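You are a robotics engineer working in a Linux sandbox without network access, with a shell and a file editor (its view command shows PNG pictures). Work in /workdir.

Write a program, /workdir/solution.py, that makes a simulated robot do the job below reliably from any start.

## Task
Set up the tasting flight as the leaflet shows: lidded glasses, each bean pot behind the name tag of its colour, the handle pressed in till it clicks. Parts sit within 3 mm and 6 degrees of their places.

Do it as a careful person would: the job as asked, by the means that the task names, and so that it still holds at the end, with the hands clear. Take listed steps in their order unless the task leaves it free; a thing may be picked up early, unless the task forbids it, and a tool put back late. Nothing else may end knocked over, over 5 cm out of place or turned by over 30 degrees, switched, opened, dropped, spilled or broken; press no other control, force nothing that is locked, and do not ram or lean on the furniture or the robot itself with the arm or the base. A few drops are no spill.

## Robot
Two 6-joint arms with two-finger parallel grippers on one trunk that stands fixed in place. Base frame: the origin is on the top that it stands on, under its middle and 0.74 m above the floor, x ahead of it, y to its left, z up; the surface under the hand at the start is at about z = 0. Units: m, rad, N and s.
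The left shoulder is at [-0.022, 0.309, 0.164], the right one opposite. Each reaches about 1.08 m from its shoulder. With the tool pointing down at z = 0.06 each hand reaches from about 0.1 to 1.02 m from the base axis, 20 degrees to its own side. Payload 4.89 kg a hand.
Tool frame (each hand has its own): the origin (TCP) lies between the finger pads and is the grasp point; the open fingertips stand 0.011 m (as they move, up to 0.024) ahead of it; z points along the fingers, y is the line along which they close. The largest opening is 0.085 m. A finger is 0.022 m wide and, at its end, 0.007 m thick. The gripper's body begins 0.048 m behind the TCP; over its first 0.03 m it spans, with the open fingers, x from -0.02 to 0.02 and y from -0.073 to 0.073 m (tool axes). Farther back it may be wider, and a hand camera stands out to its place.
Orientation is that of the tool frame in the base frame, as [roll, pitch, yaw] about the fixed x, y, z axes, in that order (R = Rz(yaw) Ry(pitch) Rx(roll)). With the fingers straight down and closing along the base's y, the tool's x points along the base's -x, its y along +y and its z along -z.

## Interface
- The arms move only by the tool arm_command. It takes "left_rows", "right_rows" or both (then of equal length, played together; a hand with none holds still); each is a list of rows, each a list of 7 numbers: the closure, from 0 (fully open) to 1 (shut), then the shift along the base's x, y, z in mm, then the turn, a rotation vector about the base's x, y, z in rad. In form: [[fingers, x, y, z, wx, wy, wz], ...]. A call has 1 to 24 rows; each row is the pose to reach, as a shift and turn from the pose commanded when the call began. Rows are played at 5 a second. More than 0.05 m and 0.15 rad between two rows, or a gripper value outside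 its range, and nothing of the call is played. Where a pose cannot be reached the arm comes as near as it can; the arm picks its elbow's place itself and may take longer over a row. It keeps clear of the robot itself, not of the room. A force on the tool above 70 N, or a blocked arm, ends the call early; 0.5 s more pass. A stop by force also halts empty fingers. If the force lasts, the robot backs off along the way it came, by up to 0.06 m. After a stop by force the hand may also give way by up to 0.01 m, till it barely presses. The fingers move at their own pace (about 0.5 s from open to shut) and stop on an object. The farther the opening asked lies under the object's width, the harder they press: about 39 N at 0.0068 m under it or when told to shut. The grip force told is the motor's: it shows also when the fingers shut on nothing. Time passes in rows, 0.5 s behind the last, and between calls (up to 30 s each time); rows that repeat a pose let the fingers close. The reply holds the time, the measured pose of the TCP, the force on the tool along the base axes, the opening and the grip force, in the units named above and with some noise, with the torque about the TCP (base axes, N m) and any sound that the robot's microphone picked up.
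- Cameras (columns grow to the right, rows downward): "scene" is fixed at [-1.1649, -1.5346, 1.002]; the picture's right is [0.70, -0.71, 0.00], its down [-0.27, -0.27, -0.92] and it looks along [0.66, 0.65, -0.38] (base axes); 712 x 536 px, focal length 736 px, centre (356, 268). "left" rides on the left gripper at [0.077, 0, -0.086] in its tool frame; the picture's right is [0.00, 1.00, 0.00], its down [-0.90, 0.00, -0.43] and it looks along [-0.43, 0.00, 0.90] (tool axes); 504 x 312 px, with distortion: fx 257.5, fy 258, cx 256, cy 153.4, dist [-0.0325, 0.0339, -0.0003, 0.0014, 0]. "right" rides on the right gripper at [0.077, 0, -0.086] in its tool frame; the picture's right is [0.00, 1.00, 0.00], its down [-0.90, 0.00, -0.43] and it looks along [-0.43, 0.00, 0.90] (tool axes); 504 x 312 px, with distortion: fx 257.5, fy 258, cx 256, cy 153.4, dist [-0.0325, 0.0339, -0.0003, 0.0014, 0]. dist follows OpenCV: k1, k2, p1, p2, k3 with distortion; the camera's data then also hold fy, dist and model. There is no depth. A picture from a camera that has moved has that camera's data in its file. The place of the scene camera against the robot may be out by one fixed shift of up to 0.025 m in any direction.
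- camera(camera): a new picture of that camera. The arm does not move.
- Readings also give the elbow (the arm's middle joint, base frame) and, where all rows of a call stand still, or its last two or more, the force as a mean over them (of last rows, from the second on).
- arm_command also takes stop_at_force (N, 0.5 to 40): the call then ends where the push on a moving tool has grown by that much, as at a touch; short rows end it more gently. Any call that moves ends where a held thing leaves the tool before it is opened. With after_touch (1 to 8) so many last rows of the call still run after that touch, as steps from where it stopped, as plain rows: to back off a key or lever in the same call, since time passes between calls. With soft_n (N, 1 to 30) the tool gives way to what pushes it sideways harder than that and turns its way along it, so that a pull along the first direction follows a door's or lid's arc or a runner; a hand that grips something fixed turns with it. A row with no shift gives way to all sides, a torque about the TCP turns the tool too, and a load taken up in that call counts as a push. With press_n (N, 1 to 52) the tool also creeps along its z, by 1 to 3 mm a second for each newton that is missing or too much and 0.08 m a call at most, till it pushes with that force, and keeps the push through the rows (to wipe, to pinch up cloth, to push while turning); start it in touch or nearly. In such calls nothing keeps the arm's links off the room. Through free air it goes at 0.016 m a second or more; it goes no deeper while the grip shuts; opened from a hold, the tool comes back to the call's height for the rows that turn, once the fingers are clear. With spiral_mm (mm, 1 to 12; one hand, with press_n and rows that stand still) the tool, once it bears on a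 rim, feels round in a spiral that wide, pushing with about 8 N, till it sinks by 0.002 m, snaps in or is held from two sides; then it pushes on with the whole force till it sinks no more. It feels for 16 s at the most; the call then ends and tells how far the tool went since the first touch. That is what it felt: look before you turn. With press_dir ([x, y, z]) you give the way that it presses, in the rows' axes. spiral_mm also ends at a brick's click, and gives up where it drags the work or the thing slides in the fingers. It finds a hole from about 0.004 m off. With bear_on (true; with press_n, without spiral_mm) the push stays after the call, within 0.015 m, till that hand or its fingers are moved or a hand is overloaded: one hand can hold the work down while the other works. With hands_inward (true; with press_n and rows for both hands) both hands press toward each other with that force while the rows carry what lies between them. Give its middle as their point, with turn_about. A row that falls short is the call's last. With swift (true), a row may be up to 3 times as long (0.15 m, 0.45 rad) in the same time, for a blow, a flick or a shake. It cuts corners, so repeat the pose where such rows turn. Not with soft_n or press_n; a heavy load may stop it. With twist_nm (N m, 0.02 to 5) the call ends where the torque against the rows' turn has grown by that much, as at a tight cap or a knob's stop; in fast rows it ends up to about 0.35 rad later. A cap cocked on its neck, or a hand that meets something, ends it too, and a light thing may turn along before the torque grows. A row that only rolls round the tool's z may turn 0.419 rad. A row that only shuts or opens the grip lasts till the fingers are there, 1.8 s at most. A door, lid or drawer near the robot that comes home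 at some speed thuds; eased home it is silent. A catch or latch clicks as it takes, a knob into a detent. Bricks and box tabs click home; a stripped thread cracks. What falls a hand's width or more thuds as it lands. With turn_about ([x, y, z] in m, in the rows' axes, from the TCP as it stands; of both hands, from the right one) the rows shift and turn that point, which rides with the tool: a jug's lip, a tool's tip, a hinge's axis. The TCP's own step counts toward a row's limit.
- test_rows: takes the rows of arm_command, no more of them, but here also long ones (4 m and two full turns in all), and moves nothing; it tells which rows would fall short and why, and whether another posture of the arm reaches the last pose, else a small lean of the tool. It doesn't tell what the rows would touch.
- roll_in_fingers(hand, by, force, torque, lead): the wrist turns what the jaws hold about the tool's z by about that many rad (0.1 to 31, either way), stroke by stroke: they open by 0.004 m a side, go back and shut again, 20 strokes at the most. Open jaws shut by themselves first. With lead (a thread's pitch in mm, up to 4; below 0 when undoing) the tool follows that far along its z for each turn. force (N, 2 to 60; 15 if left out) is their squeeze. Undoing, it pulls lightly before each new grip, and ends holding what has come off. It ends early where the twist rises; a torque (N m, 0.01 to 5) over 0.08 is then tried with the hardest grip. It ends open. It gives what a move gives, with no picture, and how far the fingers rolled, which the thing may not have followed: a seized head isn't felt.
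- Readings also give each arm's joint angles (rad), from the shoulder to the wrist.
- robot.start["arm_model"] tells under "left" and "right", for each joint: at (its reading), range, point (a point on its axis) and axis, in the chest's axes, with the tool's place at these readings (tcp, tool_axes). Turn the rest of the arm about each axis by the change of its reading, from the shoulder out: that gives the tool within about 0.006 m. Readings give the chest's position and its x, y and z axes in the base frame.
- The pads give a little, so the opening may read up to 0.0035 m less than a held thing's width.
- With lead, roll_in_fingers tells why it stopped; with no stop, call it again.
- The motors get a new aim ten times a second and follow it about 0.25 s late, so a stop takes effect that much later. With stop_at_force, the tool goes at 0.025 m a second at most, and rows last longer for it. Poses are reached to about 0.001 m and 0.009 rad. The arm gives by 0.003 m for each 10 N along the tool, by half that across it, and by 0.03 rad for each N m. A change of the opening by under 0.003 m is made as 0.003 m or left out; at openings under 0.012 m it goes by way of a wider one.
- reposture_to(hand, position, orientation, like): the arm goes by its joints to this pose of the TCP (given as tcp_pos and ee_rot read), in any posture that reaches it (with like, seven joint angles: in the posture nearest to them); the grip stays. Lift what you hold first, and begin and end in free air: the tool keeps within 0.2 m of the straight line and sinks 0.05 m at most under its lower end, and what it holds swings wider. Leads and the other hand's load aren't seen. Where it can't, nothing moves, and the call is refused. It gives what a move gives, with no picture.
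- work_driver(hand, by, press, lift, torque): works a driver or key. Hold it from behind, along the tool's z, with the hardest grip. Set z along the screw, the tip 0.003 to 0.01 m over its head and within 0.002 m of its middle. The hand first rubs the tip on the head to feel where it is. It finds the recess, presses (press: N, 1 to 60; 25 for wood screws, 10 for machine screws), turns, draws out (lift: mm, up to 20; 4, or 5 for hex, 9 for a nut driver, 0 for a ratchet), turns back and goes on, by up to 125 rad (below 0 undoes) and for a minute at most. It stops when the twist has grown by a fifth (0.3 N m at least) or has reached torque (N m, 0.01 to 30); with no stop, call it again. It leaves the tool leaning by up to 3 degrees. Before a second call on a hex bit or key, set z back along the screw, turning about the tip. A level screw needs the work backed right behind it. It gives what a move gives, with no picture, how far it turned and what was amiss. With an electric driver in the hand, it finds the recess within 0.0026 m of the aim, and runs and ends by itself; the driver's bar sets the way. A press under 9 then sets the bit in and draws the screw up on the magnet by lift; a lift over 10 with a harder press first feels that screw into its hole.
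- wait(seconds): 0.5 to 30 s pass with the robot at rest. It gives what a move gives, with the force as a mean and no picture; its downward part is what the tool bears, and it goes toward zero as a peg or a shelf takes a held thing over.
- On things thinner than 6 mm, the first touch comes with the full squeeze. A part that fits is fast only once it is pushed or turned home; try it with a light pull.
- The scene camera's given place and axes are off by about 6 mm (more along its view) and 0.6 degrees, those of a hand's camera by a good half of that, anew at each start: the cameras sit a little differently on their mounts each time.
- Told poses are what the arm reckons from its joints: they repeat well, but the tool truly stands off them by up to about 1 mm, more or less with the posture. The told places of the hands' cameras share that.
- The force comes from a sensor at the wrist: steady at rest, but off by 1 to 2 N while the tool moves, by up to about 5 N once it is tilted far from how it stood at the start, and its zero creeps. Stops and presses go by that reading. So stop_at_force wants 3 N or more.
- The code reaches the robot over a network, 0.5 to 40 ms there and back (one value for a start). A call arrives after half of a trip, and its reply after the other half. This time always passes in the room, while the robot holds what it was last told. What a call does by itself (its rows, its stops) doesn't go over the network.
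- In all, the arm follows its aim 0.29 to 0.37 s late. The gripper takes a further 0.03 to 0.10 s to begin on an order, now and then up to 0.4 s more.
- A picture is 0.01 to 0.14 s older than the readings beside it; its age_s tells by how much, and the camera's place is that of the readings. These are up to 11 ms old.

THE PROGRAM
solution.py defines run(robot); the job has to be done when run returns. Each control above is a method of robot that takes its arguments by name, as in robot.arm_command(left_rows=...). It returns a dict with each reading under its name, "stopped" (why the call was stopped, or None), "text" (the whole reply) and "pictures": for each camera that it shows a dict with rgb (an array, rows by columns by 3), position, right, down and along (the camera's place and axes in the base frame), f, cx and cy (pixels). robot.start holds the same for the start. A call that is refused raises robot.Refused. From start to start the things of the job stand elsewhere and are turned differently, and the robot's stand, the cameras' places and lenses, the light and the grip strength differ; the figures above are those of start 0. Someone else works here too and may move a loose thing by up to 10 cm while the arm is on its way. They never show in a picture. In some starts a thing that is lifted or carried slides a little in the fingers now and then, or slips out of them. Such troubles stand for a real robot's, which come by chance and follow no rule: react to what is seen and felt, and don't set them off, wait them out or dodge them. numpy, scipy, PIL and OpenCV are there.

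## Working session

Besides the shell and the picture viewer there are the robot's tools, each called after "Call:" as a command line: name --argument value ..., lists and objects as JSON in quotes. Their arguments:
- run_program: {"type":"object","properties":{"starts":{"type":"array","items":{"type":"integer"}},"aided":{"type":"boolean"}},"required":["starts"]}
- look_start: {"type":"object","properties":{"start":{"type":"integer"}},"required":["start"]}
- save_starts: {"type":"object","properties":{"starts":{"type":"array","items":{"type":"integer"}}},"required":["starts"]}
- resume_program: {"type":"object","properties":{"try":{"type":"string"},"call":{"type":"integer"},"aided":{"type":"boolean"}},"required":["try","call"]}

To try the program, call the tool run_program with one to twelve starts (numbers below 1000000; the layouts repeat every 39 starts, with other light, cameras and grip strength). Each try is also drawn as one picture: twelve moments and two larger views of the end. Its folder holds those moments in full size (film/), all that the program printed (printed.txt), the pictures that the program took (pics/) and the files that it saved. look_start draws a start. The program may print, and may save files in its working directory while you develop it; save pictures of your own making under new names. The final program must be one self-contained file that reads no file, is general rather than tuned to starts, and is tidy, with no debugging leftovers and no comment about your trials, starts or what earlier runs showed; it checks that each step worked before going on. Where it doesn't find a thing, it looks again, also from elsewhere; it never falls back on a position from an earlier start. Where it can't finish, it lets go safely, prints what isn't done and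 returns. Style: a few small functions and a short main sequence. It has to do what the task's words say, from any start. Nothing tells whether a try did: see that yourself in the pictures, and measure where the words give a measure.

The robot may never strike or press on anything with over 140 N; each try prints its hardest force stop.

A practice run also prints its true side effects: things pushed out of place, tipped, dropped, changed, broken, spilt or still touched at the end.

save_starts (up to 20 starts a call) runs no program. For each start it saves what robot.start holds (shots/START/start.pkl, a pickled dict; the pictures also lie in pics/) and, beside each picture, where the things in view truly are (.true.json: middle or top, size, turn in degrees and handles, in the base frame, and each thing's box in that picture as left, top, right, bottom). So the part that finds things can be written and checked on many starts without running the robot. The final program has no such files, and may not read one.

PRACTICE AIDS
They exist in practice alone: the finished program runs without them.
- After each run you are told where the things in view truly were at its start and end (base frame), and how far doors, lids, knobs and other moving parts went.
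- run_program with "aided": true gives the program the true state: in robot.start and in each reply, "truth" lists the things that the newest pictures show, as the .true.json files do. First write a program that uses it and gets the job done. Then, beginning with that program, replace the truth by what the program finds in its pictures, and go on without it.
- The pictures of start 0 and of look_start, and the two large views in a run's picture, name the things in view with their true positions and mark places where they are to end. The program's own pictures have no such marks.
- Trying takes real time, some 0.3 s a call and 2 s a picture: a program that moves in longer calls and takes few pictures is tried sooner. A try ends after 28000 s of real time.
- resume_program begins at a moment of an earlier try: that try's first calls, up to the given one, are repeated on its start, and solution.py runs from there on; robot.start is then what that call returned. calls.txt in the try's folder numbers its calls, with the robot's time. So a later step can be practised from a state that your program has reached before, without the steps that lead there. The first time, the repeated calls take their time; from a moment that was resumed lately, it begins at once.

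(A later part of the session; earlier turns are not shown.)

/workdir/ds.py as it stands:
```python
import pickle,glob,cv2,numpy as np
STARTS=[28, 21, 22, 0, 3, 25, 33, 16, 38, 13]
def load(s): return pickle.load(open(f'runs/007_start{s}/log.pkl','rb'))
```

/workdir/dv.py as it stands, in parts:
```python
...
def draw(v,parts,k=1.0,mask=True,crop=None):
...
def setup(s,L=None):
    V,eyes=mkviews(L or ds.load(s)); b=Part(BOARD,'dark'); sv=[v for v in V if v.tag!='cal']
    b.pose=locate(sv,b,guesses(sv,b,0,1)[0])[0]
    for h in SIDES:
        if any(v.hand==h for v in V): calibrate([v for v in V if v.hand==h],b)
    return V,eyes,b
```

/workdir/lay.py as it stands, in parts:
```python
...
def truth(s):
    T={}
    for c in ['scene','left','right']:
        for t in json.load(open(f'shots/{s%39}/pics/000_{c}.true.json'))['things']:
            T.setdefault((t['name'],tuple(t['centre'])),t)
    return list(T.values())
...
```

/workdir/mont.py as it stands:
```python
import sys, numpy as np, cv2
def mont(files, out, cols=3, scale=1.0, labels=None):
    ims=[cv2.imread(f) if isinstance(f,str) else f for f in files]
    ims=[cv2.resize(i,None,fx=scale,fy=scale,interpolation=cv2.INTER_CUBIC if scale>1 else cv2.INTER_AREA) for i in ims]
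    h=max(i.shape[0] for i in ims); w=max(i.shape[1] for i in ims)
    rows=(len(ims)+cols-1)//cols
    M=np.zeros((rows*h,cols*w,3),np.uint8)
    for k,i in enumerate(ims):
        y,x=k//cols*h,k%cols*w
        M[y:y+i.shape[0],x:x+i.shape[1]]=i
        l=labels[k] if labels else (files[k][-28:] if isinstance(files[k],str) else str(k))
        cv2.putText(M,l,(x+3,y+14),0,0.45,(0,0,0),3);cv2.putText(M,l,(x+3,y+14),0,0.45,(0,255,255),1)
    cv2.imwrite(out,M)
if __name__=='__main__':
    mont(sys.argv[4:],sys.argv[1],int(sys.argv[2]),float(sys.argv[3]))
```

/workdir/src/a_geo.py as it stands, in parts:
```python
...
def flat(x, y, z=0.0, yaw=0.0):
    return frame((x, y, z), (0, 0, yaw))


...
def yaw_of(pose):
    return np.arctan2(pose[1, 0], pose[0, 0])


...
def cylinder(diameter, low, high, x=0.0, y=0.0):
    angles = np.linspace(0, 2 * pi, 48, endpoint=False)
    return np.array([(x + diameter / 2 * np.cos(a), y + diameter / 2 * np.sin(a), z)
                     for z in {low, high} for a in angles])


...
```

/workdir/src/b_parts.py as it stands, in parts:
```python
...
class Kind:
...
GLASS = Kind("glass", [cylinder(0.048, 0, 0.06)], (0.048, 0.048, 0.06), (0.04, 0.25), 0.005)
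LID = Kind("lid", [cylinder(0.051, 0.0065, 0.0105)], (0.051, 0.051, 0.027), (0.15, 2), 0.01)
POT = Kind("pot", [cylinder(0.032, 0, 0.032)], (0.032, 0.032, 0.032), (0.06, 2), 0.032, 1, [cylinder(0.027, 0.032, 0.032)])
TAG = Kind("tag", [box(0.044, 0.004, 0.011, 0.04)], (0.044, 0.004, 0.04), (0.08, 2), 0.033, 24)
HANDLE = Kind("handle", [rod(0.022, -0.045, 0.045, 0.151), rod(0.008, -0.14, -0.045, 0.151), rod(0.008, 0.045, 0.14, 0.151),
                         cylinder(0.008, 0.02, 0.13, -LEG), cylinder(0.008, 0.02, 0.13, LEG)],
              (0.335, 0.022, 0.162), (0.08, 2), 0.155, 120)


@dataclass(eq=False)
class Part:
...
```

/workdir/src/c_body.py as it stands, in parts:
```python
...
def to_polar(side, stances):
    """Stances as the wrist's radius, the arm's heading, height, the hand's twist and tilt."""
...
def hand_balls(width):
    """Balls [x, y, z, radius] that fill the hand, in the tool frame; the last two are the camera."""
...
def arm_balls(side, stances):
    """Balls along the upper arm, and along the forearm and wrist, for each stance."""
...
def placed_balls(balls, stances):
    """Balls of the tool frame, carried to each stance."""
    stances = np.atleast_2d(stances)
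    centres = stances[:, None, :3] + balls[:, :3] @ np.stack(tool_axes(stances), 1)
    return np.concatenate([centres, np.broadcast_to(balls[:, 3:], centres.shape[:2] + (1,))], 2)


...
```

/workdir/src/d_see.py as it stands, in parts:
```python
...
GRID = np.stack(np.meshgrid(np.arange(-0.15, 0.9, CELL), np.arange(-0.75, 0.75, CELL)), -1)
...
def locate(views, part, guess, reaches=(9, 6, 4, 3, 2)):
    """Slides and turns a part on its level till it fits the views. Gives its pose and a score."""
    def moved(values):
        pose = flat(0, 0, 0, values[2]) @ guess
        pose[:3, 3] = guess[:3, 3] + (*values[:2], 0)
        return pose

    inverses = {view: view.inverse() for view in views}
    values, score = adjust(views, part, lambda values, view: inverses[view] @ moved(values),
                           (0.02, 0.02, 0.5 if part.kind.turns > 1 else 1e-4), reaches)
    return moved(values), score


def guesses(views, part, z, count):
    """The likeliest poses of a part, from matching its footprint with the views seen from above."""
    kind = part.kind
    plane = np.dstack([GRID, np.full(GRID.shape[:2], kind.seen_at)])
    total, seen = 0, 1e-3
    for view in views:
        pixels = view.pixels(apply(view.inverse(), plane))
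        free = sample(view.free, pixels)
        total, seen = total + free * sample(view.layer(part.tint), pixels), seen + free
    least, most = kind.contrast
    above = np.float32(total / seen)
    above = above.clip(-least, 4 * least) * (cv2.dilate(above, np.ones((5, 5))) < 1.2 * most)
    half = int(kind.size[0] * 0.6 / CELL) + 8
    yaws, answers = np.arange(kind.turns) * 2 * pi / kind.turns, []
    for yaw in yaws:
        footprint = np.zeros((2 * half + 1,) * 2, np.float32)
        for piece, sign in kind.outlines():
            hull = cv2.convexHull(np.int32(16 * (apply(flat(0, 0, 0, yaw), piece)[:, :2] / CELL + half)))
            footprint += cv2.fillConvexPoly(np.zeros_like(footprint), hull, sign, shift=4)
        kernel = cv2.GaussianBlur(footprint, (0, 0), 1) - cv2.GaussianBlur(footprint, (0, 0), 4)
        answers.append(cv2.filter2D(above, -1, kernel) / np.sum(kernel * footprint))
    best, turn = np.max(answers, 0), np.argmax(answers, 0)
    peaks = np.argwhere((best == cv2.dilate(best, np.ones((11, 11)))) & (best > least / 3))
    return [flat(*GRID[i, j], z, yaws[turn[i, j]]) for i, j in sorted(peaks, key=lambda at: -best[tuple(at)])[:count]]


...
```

View /workdir/v/a.png

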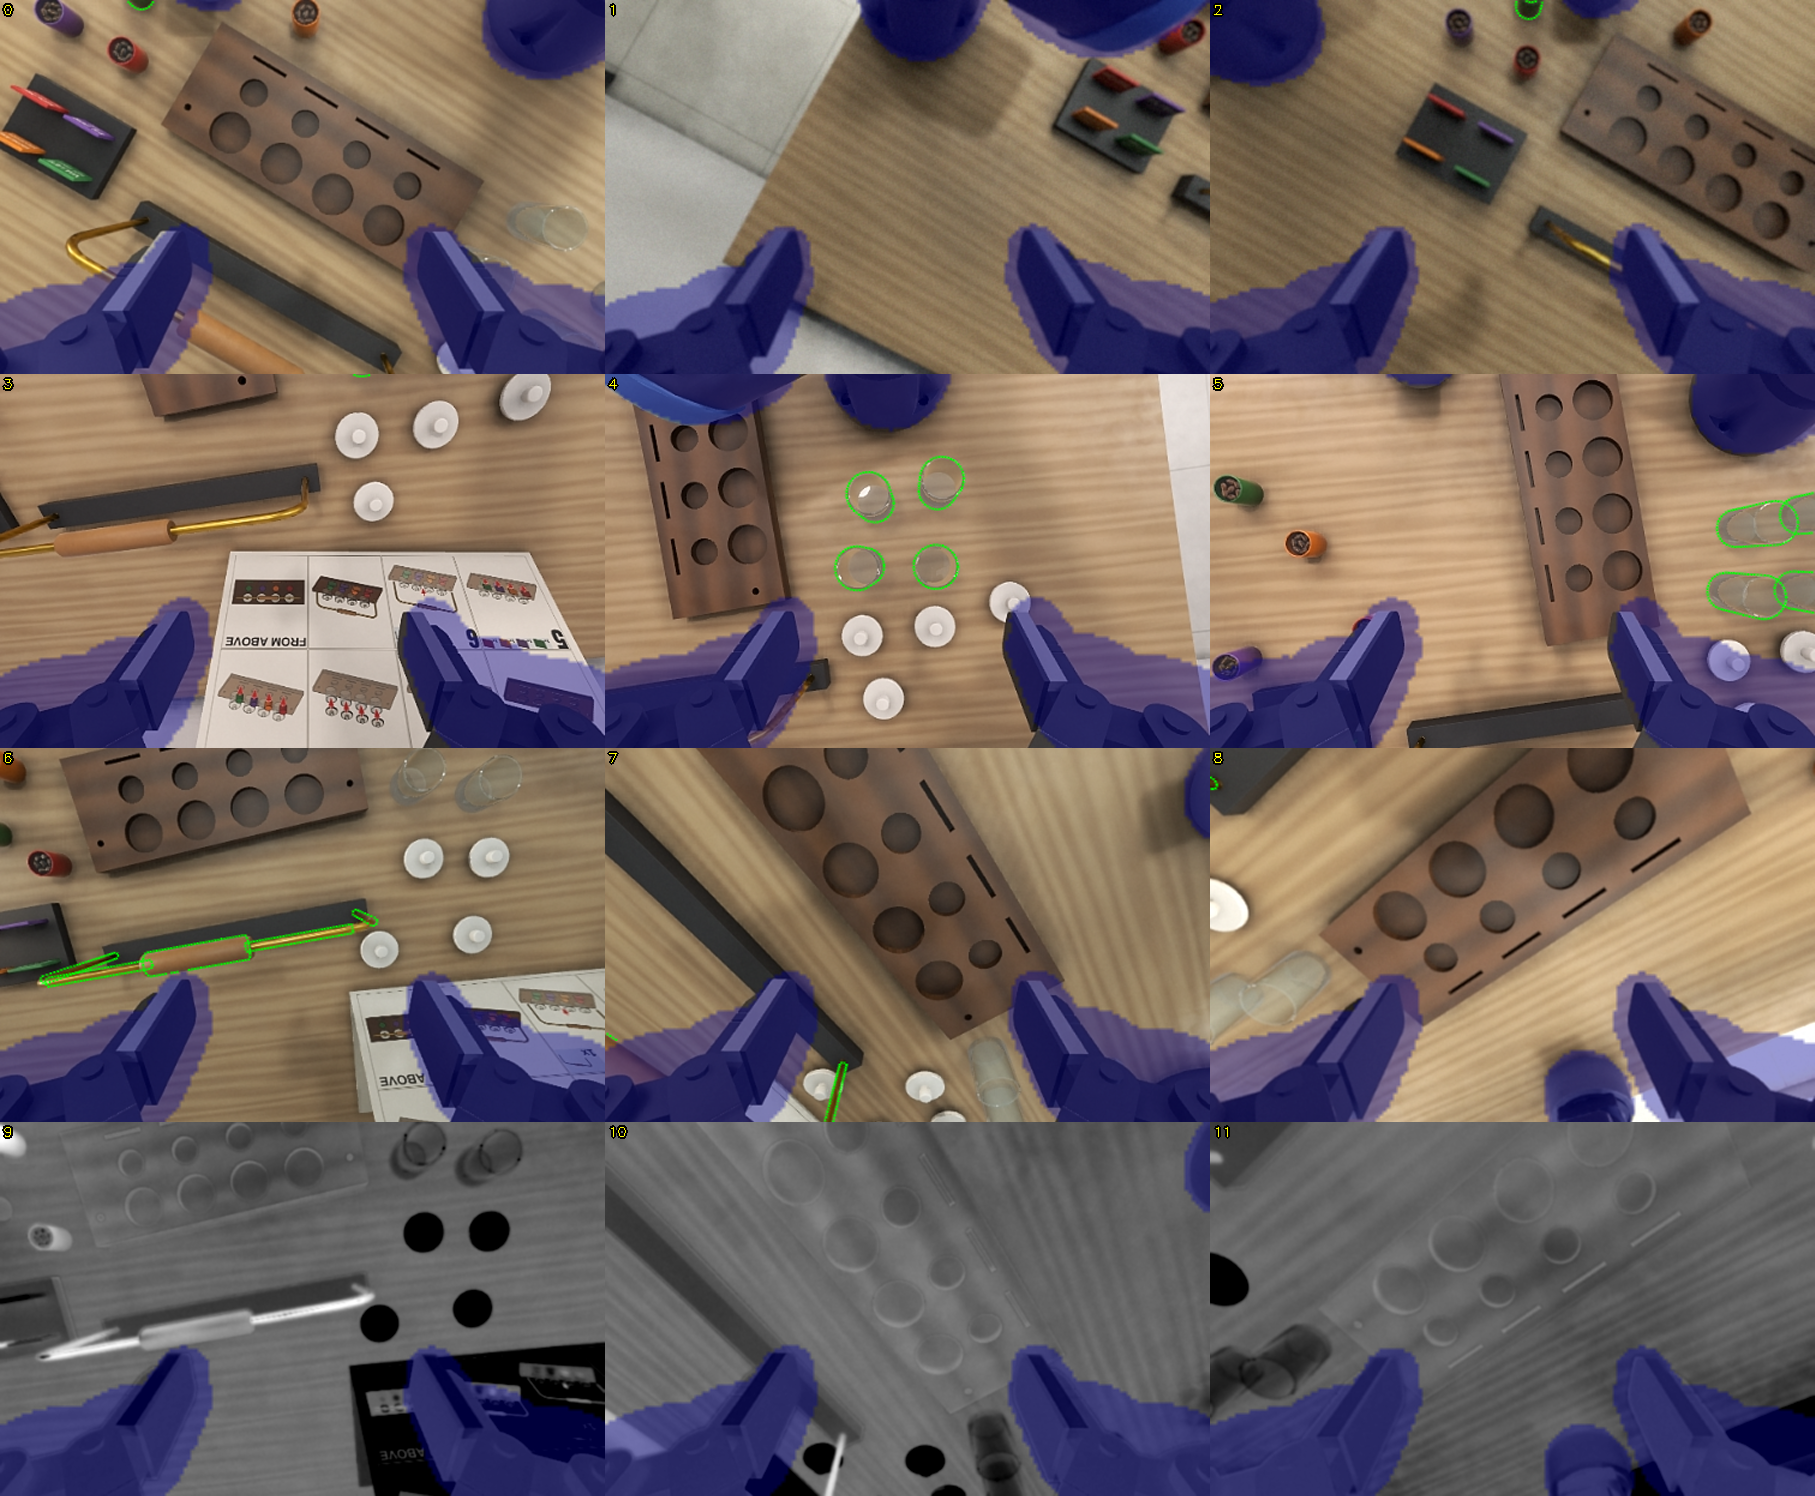

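```bash
cd /workdir; python3 -c "
from lay import truth
for s in range(39):
    for t in truth(s):
        if not any(k in t['name'] for k in ('glass','lid','pot','tag','board')): print(s,t)
" | cut -c1-220 | head -30; grep -rh "leaflet\|card" runs/*/printed.txt runs/*/calls.txt | head -3 | cut -c1-300; python3 - <<'E'
import pickle
R=pickle.load(open('/workdir/runs/005_start0/reach.pkl','rb'))
print(len(R)); import collections,re
print(collections.Counter(re.sub(r'[-\d.]+','#',t)[:330] for q,t in R).most_common(8))
E
```

```text
12 {'name': 'carry handle', 'centre': [0.385, 0.0, 0.085], 'size': [0.335, 0.022, 0.162], 'yaw': -77.0, 'tilt': 0, 'foot_top_z': [0.004, 0.166], 'box': [318, 191, 456, 322]}
13 {'name': 'carry handle', 'centre': [0.447, -0.1, 0.085], 'size': [0.335, 0.022, 0.162], 'yaw': -88.0, 'tilt': 0, 'foot_top_z': [0.004, 0.166], 'box': [334, 207, 395, 257]}
14 {'name': 'carry handle', 'centre': [0.463, 0.01, 0.085], 'size': [0.335, 0.022, 0.162], 'yaw': -88.0, 'tilt': 0, 'foot_top_z': [0.004, 0.166], 'box': [305, 156, 468, 310]}
26 {'name': 'carry handle', 'centre': [0.425, 0.017, 0.085], 'size': [0.335, 0.022, 0.162], 'yaw': -78.0, 'tilt': 0, 'foot_top_z': [0.004, 0.166], 'box': [307, 167, 491, 303]}
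27 {'name': 'carry handle', 'centre': [0.475, 0.06, 0.085], 'size': [0.335, 0.022, 0.162], 'yaw': -96.0, 'tilt': 0, 'foot_top_z': [0.004, 0.166], 'box': [332, 195, 394, 235]}
27 {'name': 'leaflet', 'centre': [0.684, 0.295, 0.133], 'size': [0.42, 0.193, 0.265], 'yaw': -94.0, 'tilt': 0, 'foot_top_z': [0.0, 0.265], 'box': [286, 79, 431, 240]}
31 {'name': 'carry handle', 'centre': [0.485, 0.026, 0.085], 'size': [0.335, 0.022, 0.162], 'yaw': -86.0, 'tilt': 0, 'foot_top_z': [0.004, 0.166], 'box': [324, 158, 418, 287]}
32 {'name': 'carry handle', 'centre': [0.44, 0.04, 0.085], 'size': [0.335, 0.022, 0.162], 'yaw': -78.0, 'tilt': 0, 'foot_top_z': [0.004, 0.166], 'box': [314, 239, 421, 306]}
417
[('every row is in reach', 195), ("left hand would fall short: row # (row #: the arm would meet the robot's body; short by # m and # rad; no clear posture reaches the last pose from here; it does with the tool turned by [#, #, #] rad about the base axes)", 92), ('left hand would fall short: row #, # (row #: joint # at its end (# is at the shoulder); short by # m and # rad; another posture of the arm reaches the last pose)', 31), ("left hand would fall short: row #, # (row #: the arm would meet the robot's body; short by # m and # rad; another posture of the arm reaches the last pose)", 28), ("left hand would fall short: row # (row #: the arm would meet the robot's body; short by # m and # rad; another posture of the arm reaches the last pose)", 19), ("left hand would fall short: row #, # (row #: the arm would meet the robot's body; short by # m and # rad; no clear posture reaches the last pose from here; it does with the tool turned by [#, #, #] rad about the base axes)", 14), ("left hand would fall short: row # (row #: the arm would meet the robot's body; short by # m and # rad; no clear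 posture reaches the last pose from here)", 12), ('left hand would fall short: row #, # (row #: joint # at its end (# is at the shoulder); short by # m and # rad; no clear posture reaches the last pose from here; it does with the tool turned by [#, #, #] rad about the base axes)', 10)]
```

```bash
cd /workdir; python3 - <<'E'
p='src/b_parts.py'; s=open(p).read()
s=s.replace('cylinder(0.051, 0.0065, 0.0105)','cylinder(0.051, 0.007, 0.011)').replace('cylinder(0.027, 0.032, 0.032)','cylinder(0.025, 0.0305, 0.0305)')
s=s.replace('rod(0.022, -0.045, 0.045, 0.151), rod(0.008, -0.14, -0.045, 0.151), rod(0.008, 0.045, 0.14, 0.151)','rod(0.022, -0.05, 0.05, 0.151), rod(0.008, -0.14, -0.05, 0.151), rod(0.008, 0.05, 0.14, 0.151)')
s=s.replace('''0.155, 120)
''','''0.155, 120)
LEAFLET = Kind("leaflet", [np.vstack([box(0.42, 0.193, 0, 0), box(0.42, 0.002, 0.265, 0.265, 0, 0.038)])],
               (0.42, 0.193, 0.265), (0.12, 2), 0, 90)
''')
open(p,'w').write(s)
p='src/d_see.py'; s=open(p).read()
s=s.replace("(cv2.dilate(above, np.ones((5, 5))) < 1.2 * most)","(cv2.dilate(cv2.blur(above, (9, 9)), np.ones((9, 9))) < 1.2 * most)")
open(p,'w').write(s)
E
cat > t7.py <<'E'
from dv import *
ims=[]
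for s in ds.STARTS:
    V,e,b=setup(s); sv=[v for v in V if v.tag!='cal']; p=Part(LEAFLET,'white')
    R=[locate(sv,p,g,(20,14,9,6,4,3)) for g in guesses(sv,p,0,12)]
    print(s,[(p[:2,3].round(2).tolist(),round(np.degrees(yaw_of(p))),round(float(sc),2)) for p,sc in R[:12]])
    p.pose=max(R,key=lambda r:r[1])[0]; ims+=[draw(V[i],[p]) for i in (0,3)]
mont(ims,'v/a.png',5,.75)
E
python3 t7.py
```

```text
28 [([0.64, 0.36], 96, 0.67), ([0.15, 0.69], 92, 0.0), ([0.54, -0.74], 168, 0.0), ([0.52, 0.75], 164, 0.01), ([0.27, 0.7], 12, 0.0), ([0.21, 0.69], 12, 0.0), ([0.4, 0.73], 10, 0.08), ([0.33, 0.71], 10, 0.1), ([0.64, 0.39], 96, 0.5), ([0.4, -0.72], 163, 0.0), ([0.47, 0.74], 12, 0.0), ([0.65, 0.3], 96, 0.48)]
21 [([0.29, -0.74], 8, 0.0), ([0.28, 0.73], 172, 0.0), ([0.33, -0.73], 7, 0.14), ([0.3, -0.74], -173, 0.0), ([0.52, -0.71], 7, 0.08), ([0.22, -0.75], -8, 0.0), ([0.52, 0.79], 7, 0.0), ([0.49, 0.79], 7, 0.0), ([0.2, 0.74], -8, 0.0), ([0.31, 0.77], 7, 0.13), ([0.39, -0.73], 7, 0.12), ([0.66, 0.37], 106, 0.62)]
22 [([0.28, 0.75], 0, 0.0), ([0.28, -0.74], 4, 0.0), ([0.2, 0.74], -4, 0.0), ([0.53, 0.73], -4, 0.0), ([0.22, -0.75], -176, 0.0), ([0.29, 0.75], -177, 0.16), ([0.54, -0.73], -176, 0.0), ([0.17, -0.64], -90, 0.0), ([0.15, 0.64], -92, 0.0), ([0.67, 0.31], -80, 0.83), ([0.33, -0.74], 3, 0.13), ([0.67, 0.31], -80, 0.83)]
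0 [([0.55, 0.35], 91, 0.59), ([0.56, 0.3], 91, 0.43), ([0.55, 0.47], 91, 0.48), ([0.28, -0.74], 12, 0.0), ([0.34, -0.73], 11, 0.15), ([0.55, 0.57], 91, 0.35), ([0.52, -0.69], 11, 0.08), ([0.31, -0.73], 11, 0.15), ([0.21, 0.73], 168, 0.0), ([0.27, 0.72], 168, 0.0), ([0.46, 0.68], 166, 0.04), ([0.21, -0.75], 168, 0.0)]
3 [([0.15, 0.72], 95, 0.08), ([0.3, 0.62], 5, 0.21), ([0.59, 0.31], 95, 0.54), ([0.31, 0.62], -175, 0.24), ([0.59, 0.27], 95, 0.35), ([0.58, 0.39], 95, 0.46), ([0.58, 0.33], 95, 0.44), ([0.23, 0.61], 5, 0.18), ([0.85, 0.33], -89, 0.05), ([0.43, 0.63], 5, 0.17), ([0.77, 0.22], -174, 0.37), ([0.58, 0.43], 95, 0.49)]
25 [([0.17, -0.74], 98, 0.09), ([0.29, -0.61], -172, 0.24), ([0.51, -0.58], -172, 0.32), ([0.43, -0.59], -172, 0.18), ([0.3, -0.61], 8, 0.26), ([0.34, -0.6], -172, 0.23), ([0.71, -0.55], -172, 0.29), ([0.68, -0.55], 8, 0.34), ([0.32, -0.6], -172, 0.23), ([0.75, -0.54], 8, 0.34), ([0.64, 0.44], 90, 0.6), ([0.56, -0.57], 8, 0.42)]
33 [([0.72, 0.1], 85, 0.87), ([0.17, 0.67], -93, 0.16), ([0.32, 0.55], -3, 0.22), ([0.84, 0.21], -3, 0.38), ([0.49, 0.54], 177, 0.35), ([0.72, 0.1], 85, 0.87), ([0.72, 0.1], 85, 0.87), ([0.17, 0.74], 87, 0.11), ([0.71, 0.06], 85, 0.59), ([0.41, 0.54], 177, 0.37), ([0.4, 0.55], -3, 0.32), ([0.33, 0.55], 177, 0.25)]
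16 [([0.15, -0.7], 80, 0.09), ([0.8, 0.26], -20, 0.4), ([0.31, -0.61], -10, 0.25), ([0.83, 0.37], 72, 0.19), ([0.84, -0.31], -100, 0.24), ([0.72, 0.42], 75, 0.38), ([0.49, -0.65], 170, 0.12), ([0.54, -0.65], 170, 0.1), ([0.85, 0.31], -77, 0.05), ([0.81, 0.39], 77, 0.29), ([0.85, 0.42], 23, 0.15), ([0.9, 0.22], -20, 0.36)]
38 [([0.72, 0.24], 60, 0.63), ([0.74, 0.28], -120, 0.46), ([0.78, 0.34], -120, 0.31), ([0.7, -0.57], -28, 0.11), ([0.17, -0.71], 91, 0.02), ([0.65, 0.12], 60, 0.41), ([0.17, -0.66], 150, 0.16), ([0.67, 0.14], -120, 0.0), ([0.89, 0.36], 0, 0.12), ([0.18, 0.71], 94, 0.0), ([0.62, 0.06], 61, 0.0), ([0.86, 0.36], 2, 0.12)]
13 [([0.16, 0.75], -88, 0.1), ([0.3, 0.64], 2, 0.21), ([0.68, 0.25], 91, 0.7), ([0.68, 0.25], 91, 0.7), ([0.68, 0.18], 91, 0.43), ([0.68, 0.14], 91, 0.52), ([0.17, 0.7], 93, 0.02), ([0.75, 0.25], 93, 0.33), ([0.79, 0.27], 1, 0.43), ([0.12, 0.75], -88, 0.15), ([0.28, 0.64], -178, 0.23), ([0.52, 0.65], 2, 0.11)]
```

View /workdir/v/a.png

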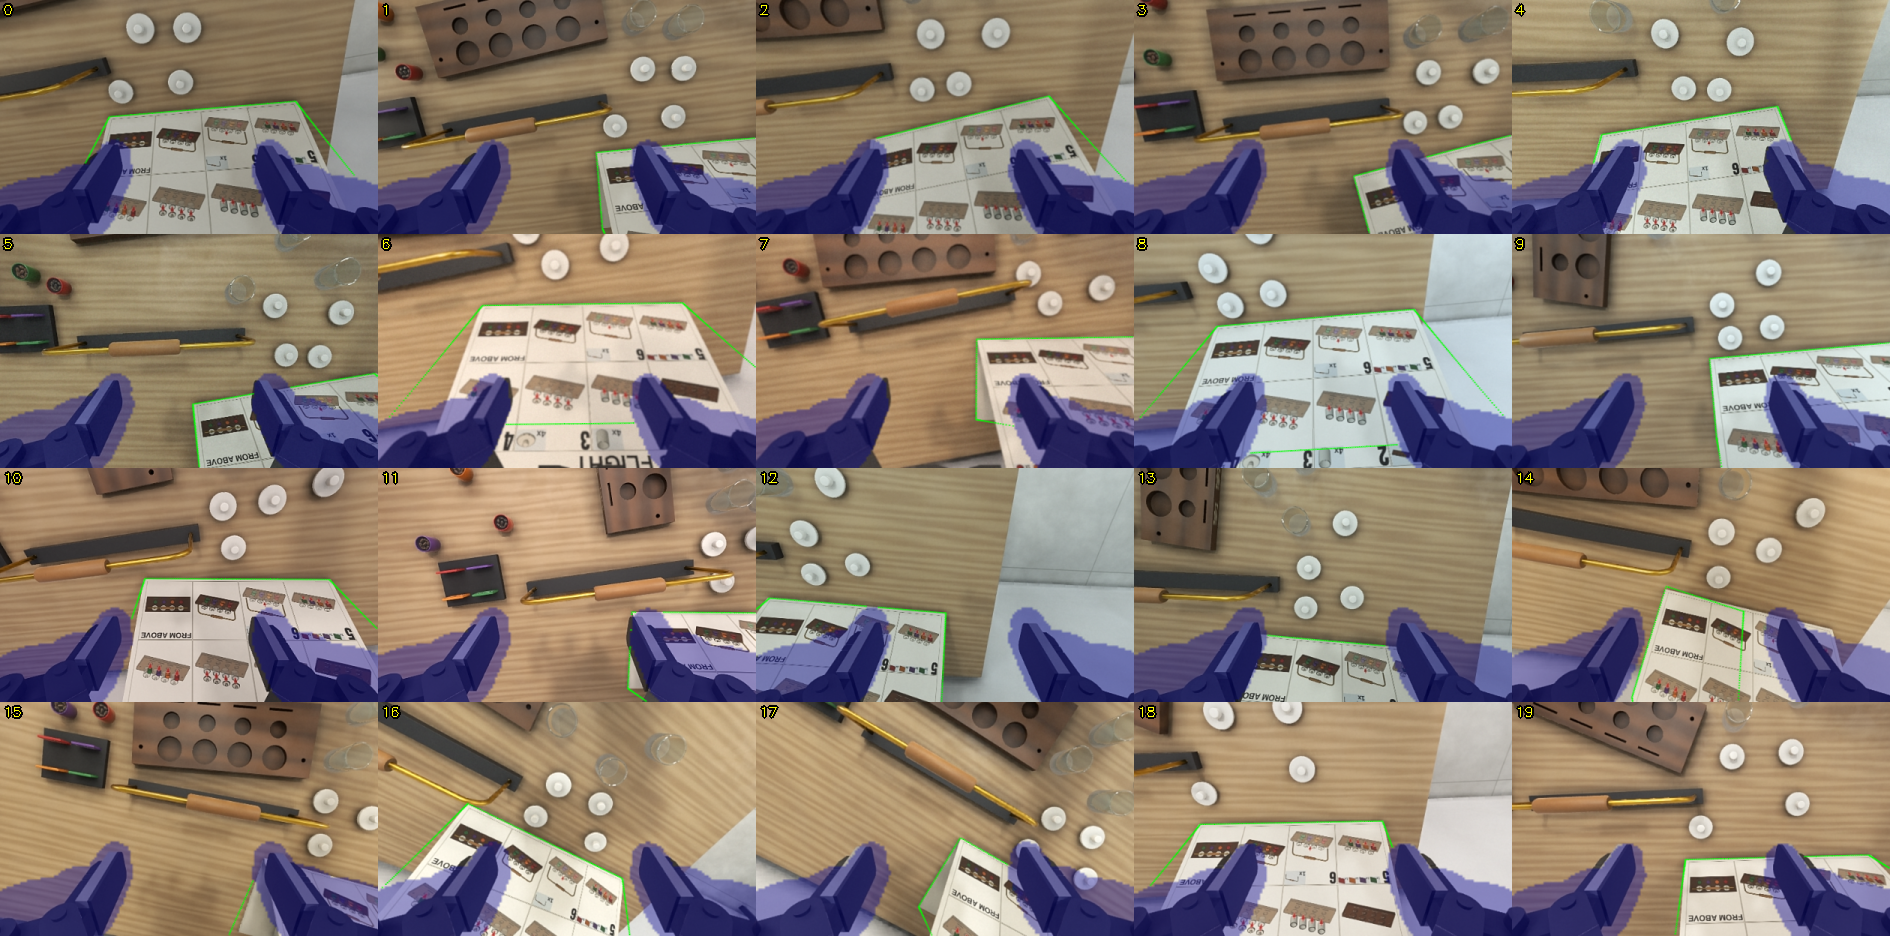

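```bash
cd /workdir; cat > src/b_parts.py <<'E'


# ---------------------------------------------------------------- the kit (m; origins at the foot's middle)

COLOURS = ("red", "orange", "purple", "green")  # the leaflet's order, left to right from the board's front
COLUMNS = (-0.105, -0.035, 0.035, 0.105)
BOARD_TOP, LEG = 0.022, 0.163

# How a surface differs from the table's wood: RGB weights, and how strictly the hue has to agree.
TINTS = {"dark": ((-0.6, -0.6, -0.6), 0), "clear": ((-0.71, 0, 0.71), 0), "white": ((-0.63, -0.13, 0.76), 1),
         "brass": ((0.6, 0.17, -0.77), 0), "red": ((0.81, -0.5, -0.31), 1.5), "orange": ((0.7, 0.02, -0.72), 1.5),
         "purple": ((-0.32, -0.49, 0.81), 2), "green": ((-0.75, 0.66, 0.09), 1)}


@dataclass(eq=False)
class Kind:
    name: str
    size: tuple  # length, width and height
    pieces: list  # convex point sets whose outlines show in a picture
    contrast: tuple  # least and most tint that it shows
    seen_at: float  # the height at which it is looked for from above
    headings: tuple = (0,)  # the yaws that it is looked for in, in degrees; one for a round thing
    hollows: tuple = ()  # pieces that lack the tint
    rest: float = 0  # the height of its foot where it waits
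    grip: tuple = None  # its width between the fingers, their opening before, and the height of their tips
    seat: tuple = None  # y on the board, height of the foot when seated, and how deep it goes in

    def outlines(self):
        return [(piece, 1) for piece in self.pieces] + [(piece, -1) for piece in self.hollows]

    @property
    def round(self):
        return len(self.headings) == 1


RECESSES = ([cylinder(0.0488, BOARD_TOP, BOARD_TOP, x, 0.036) for x in COLUMNS]
            + [cylinder(0.0327, BOARD_TOP, BOARD_TOP, x, -0.018) for x in COLUMNS]
            + [box(0.0448, 0.0048, BOARD_TOP, BOARD_TOP, x, -0.054) for x in COLUMNS]
            + [cylinder(0.0084, BOARD_TOP, BOARD_TOP, x, 0.036) for x in (-LEG, LEG)])
BOARD = Kind("board", (0.36, 0.14, BOARD_TOP), RECESSES + [box(0.36, 0.14, 0, BOARD_TOP)], (0.2, 2), BOARD_TOP,
             range(0, 360, 4))
LEAFLET = Kind("leaflet", (0.42, 0.193, 0.265), [np.vstack([box(0.42, 0.193, 0, 0), box(0.42, 0, 0.265, 0.265, 0, 0.038)])],
               (0.12, 2), 0, range(-140, -40, 3))
GLASS = Kind("glass", (0.048, 0.048, 0.06), [cylinder(0.0485, 0.001, 0.06)], (0.04, 0.25), 0.005,
             grip=(0.048, 0.072, 0.022), seat=(0.036, 0.012, 0.01))
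LID = Kind("lid", (0.051, 0.051, 0.027), [cylinder(0.051, 0.007, 0.011)], (0.15, 2), 0.01,
           grip=(0.016, 0.04, 0.0135), seat=(0.036, 0.065, 0.007))
POT = Kind("pot", (0.032, 0.032, 0.032), [cylinder(0.032, 0, 0.032)], (0.06, 2), 0.032,
           hollows=[cylinder(0.025, 0.0305, 0.0305)], grip=(0.032, 0.052, 0.015), seat=(-0.018, 0.013, 0.009))
TAG = Kind("tag", (0.044, 0.004, 0.04), [box(0.044, 0.004, 0.011, 0.04)], (0.08, 2), 0.033, range(-180, 0, 10),
           rest=0.003, grip=(0.004, 0.02, 0.021), seat=(-0.054, 0.01, 0.012))
HANDLE = Kind("handle", (0.335, 0.022, 0.162),
              [rod(0.022, -0.05, 0.05, 0.151), rod(0.008, -0.14, -0.05, 0.151), rod(0.008, 0.05, 0.14, 0.151),
               cylinder(0.008, 0.02, 0.13, -LEG), cylinder(0.008, 0.02, 0.13, LEG)], (0.08, 2), 0.155, range(-180, 0, 3),
              rest=0.004, grip=(0.022, 0.05, 0.135), seat=(0.036, 0.004, 0.018))


@dataclass(eq=False)
class Part:
    kind: Kind
    tint: str
    pose: np.ndarray = None
    column: float = None  # x of its seat, once it sits on the board

    def __str__(self):
        return f"{self.tint} {self.kind.name}" if self.tint in COLOURS else self.kind.name
E
python3 - <<'E'
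p='src/d_see.py'; s=open(p).read()
s=s.replace("0.5 if part.kind.turns > 1 else 1e-4","1e-4 if part.kind.round else 0.5").replace("np.arange(kind.turns) * 2 * pi / kind.turns","np.radians(kind.headings)")
s=s.replace("def guesses(views, part, z, count)","def guesses(views, part, count)").replace("flat(*GRID[i, j], z, yaws","flat(*GRID[i, j], kind.rest, yaws")
s=s.replace("cv2.dilate(best, np.ones((11, 11)))","cv2.dilate(best, np.ones((half // 2 + 3,) * 2))")
open(p,'w').write(s)
p='dv.py'; s=open(p).read(); s=s.replace('guesses(sv,b,0,1)','guesses(sv,b,1)'); open(p,'w').write(s)
E
sed -i 's/guesses(sv,p,0,12)/guesses(sv,p,8)/' t7.py; python3 t7.py
cat > t8.py <<'E'
from dv import *
R=pickle.load(open('runs/005_start0/reach.pkl','rb'))
def gap(a,b): return (np.linalg.norm(a[:,None,:3]-b[None,:,:3],axis=2)-a[:,None,3]-b[None,:,3]).min(1)
rows=[]
for q,t in R:
    ok=t.startswith('every'); r4='short: row 4 ' in t
    if not(ok or r4) or abs(to_polar(1,q)[3])>3: continue
    H=placed_balls(hand_balls(.085),q)[0]; u,f,span=arm_balls(1,q)
    g=[gap(H,TRUNK[:8]),gap(H,TRUNK[8:]),gap(H,u[0])]
    rows.append([ok,*q,span[0]]+[x[sl].min() for x in g for sl in (slice(0,18),slice(18,23),slice(23,25))]+[gap(f[0],TRUNK).min(),gap(f[0][-3:],u[0]).min(),gap(u[0],TRUNK[8:]).min()])
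A=np.array(rows); O=A[A[:,0]==1]; print(len(O),len(A)); print('span, base f/b/c, mast f/b/c, upper f/b/c, fore-trunk, wrist-upper, upper-mast'); print(O[:,6:].min(0))
F=A[A[:,0]==0]; m=F[:,7:].min(1); print(F[np.argsort(-m)][:25,1:].round(3))
E
python3 t8.py
```

```text
28 [([0.15, 0.69], -87, 0.0), ([0.64, 0.36], -84, 0.79), ([0.65, 0.3], -84, 0.49), ([0.62, 0.61], -84, 0.18), ([0.68, -0.61], -99, 0.0), ([0.29, 0.68], -94, 0.0), ([0.79, 0.37], -110, 0.08), ([0.57, 0.71], -100, 0.0)]
21 [([0.66, 0.37], -74, 0.72), ([0.16, 0.64], -94, 0.0), ([0.18, -0.63], -92, 0.0), ([0.6, 0.58], -74, 0.33), ([0.66, -0.71], -96, 0.03), ([0.78, 0.29], -69, 0.19), ([0.35, -0.66], -100, 0.0), ([0.87, 0.3], -77, 0.17)]
22 [([0.17, -0.65], -90, 0.0), ([0.15, 0.64], -92, 0.0), ([0.67, 0.31], -80, 0.83), ([0.75, 0.32], -75, 0.25), ([0.62, 0.62], -82, 0.19), ([0.86, -0.34], -101, 0.0), ([0.66, -0.63], -87, 0.0), ([0.86, 0.32], -80, 0.2)]
0 [([0.55, 0.36], -89, 0.76), ([0.87, -0.33], -106, 0.0), ([0.85, 0.32], -50, 0.09), ([0.15, 0.64], -93, 0.0), ([0.18, -0.64], -88, 0.1), ([0.72, -0.72], -79, 0.16), ([0.39, 0.35], -88, 0.0), ([0.16, 0.75], -92, 0.0)]
3 [([0.15, 0.72], -85, 0.09), ([0.59, 0.31], -85, 0.68), ([0.85, 0.33], -89, 0.06), ([0.58, 0.74], -85, 0.15), ([0.93, -0.35], -85, 0.29), ([0.58, 0.52], -91, 0.22), ([0.33, 0.73], -85, 0.15), ([0.42, 0.74], -85, 0.19)]
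25 [([0.17, -0.74], -82, 0.1), ([0.64, 0.44], -90, 0.77), ([0.64, 0.28], -90, 0.0), ([0.67, -0.67], -82, 0.15), ([0.65, 0.77], -90, 0.1), ([0.92, -0.3], -110, 0.05), ([0.71, -0.66], -82, 0.34), ([0.87, 0.32], -67, 0.21)]
33 [([0.72, 0.1], -95, 0.9), ([0.17, 0.67], -93, 0.16), ([0.74, 0.31], -96, 0.19), ([0.66, 0.65], -93, 0.35), ([0.81, 0.1], -96, 0.36), ([0.86, 0.34], -111, 0.08), ([0.93, -0.32], -93, 0.32), ([0.58, 0.11], -96, 0.0)]
16 [([0.14, -0.7], -100, 0.09), ([0.82, 0.38], -104, 0.36), ([0.84, -0.31], -100, 0.25), ([0.72, 0.41], -105, 0.52), ([0.53, -0.77], -100, 0.22), ([0.68, 0.25], -106, 0.0), ([0.56, 0.47], -103, 0.0), ([0.39, -0.74], -100, 0.19)]
38 [([0.72, 0.24], -120, 0.75), ([0.17, -0.71], -89, 0.04), ([0.18, 0.7], -89, 0.0), ([0.54, -0.63], -119, 0.26), ([0.73, 0.64], -63, 0.05), ([0.6, 0.32], -124, 0.0), ([0.67, 0.41], -127, 0.22), ([0.6, -0.53], -119, 0.17)]
13 [([0.16, 0.75], -88, 0.1), ([0.68, 0.25], -89, 0.87), ([0.92, -0.33], -88, 0.28), ([0.61, 0.77], -88, 0.2), ([0.86, 0.35], -91, 0.09), ([0.54, 0.27], -96, 0.0), ([0.57, 0.61], -109, 0.12), ([0.66, -0.57], -91, 0.0)]
193 314
span, base f/b/c, mast f/b/c, upper f/b/c, fore-trunk, wrist-upper, upper-mast
[ 0.1532  0.0236  0.0548  0.0161 -0.0463 -0.0069 -0.0201  0.0165  0.0253  0.0128 -0.0012  0.0314  0.0147]
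[[ 0.207  0.313  0.06   0.542 -0.3    0.175  0.04   0.075  0.137  0.282  0.308  0.382  0.041  0.023  0.105  0.039  0.052  0.123]
 [ 0.201  0.555  0.04   2.155 -0.3    0.155  0.042  0.083  0.135  0.48   0.52   0.585  0.038  0.028  0.107  0.02   0.033  0.304]
 [ 0.114  0.101  0.06  -2.78  -0.3    0.252  0.172  0.211  0.26   0.038  0.049  0.02   0.183  0.21   0.232  0.106  0.118  0.277]
 [ 0.267  0.371  0.06   1.063  0.     0.153  0.06   0.093  0.143  0.381  0.361  0.444  0.06   0.056  0.13   0.018  0.031  0.095]
 [ 0.23   0.297  0.06   1.028  0.     0.151  0.055  0.091  0.122  0.301  0.281  0.364  0.039  0.052  0.117  0.016  0.03   0.183]
 [ 0.294  0.404  0.04   2.729  0.     0.15   0.127  0.115  0.063  0.359  0.4    0.417  0.072  0.084  0.074  0.016  0.029  0.128]
 [ 0.108  0.193  0.06   0.119  0.5    0.149  0.076  0.114  0.139  0.086  0.11   0.177  0.113  0.116  0.175  0.016  0.028  0.287]
 [ 0.265  0.382  0.06  -0.012  0.     0.151  0.111  0.089  0.17   0.335  0.37   0.429  0.054  0.05   0.125  0.015  0.029  0.075]
 [ 0.141  0.23   0.06  -2.353  0.     0.15   0.057  0.087  0.141  0.18   0.184  0.137  0.025  0.047  0.056  0.014  0.028  0.193]
 [ 0.215  0.373  0.04   1.782  0.5    0.147  0.03   0.07   0.054  0.298  0.287  0.365  0.061  0.079  0.112  0.013  0.026  0.183]
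 [ 0.164  0.509  0.04  -0.118 -0.5    0.147  0.022  0.054  0.127  0.409  0.454  0.493  0.041  0.062  0.109  0.013  0.026  0.164]
 [ 0.071  0.219  0.06   0.467  0.     0.147  0.053  0.082  0.087  0.119  0.157  0.221  0.019  0.041  0.094  0.012  0.026  0.223]
 [ 0.222  0.494  0.14  -1.419  0.3    0.245  0.029  0.079  0.094  0.461  0.495  0.459  0.011  0.03   0.016  0.076  0.112  0.172]
 [ 0.045  0.087  0.14   1.687  0.5    0.413  0.24   0.265  0.225  0.01   0.023  0.08   0.227  0.256  0.208  0.052  0.232  0.286]
 [ 0.182  0.413  0.06  -0.803 -0.5    0.158  0.01   0.043  0.116  0.318  0.343  0.339  0.02   0.045  0.092  0.023  0.036  0.15 ]
 [ 0.297  0.373  0.06  -1.964 -0.5    0.143  0.083  0.118  0.15   0.358  0.312  0.279  0.121  0.114  0.126  0.009  0.021  0.182]
 [ 0.126  0.239  0.06   1.717  0.     0.143  0.094  0.073  0.016  0.178  0.187  0.265  0.013  0.028  0.027  0.008  0.022  0.192]
 [ 0.227  0.544  0.04  -0.834 -0.5    0.141  0.055  0.098  0.149  0.454  0.472  0.469  0.099  0.104  0.135  0.007  0.02   0.22 ]
 [ 0.235  0.482  0.14  -2.67   0.     0.22   0.093  0.079  0.027  0.436  0.465  0.431  0.011  0.04   0.023  0.007  0.092  0.029]
 [ 0.203  0.513  0.14   2.028  0.     0.218  0.015  0.065  0.111  0.453  0.483  0.553  0.007  0.021  0.095  0.024  0.091  0.135]
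 [ 0.069  0.043  0.06  -2.566  0.5    0.235  0.216  0.223  0.283  0.007  0.04   0.028  0.157  0.186  0.216  0.1    0.104  0.228]
 [ 0.123  0.238  0.14   2.618  0.     0.222  0.064  0.085  0.059  0.162  0.215  0.244  0.058  0.048  0.005  0.086  0.093  0.193]
 [ 0.229  0.493  0.06   1.043  0.     0.141  0.061  0.065  0.138  0.466  0.454  0.537  0.042  0.017  0.098  0.005  0.019  0.067]
 [ 0.081  0.225  0.04  -2.678 -0.3    0.139  0.05   0.088  0.147  0.119  0.129  0.124  0.065  0.079  0.109  0.005  0.018  0.268]
 [ 0.116  0.265  0.14  -3.123 -0.5    0.161  0.004  0.046  0.072  0.178  0.2    0.216  0.058  0.051  0.014  0.025  0.039  0.251]]
```

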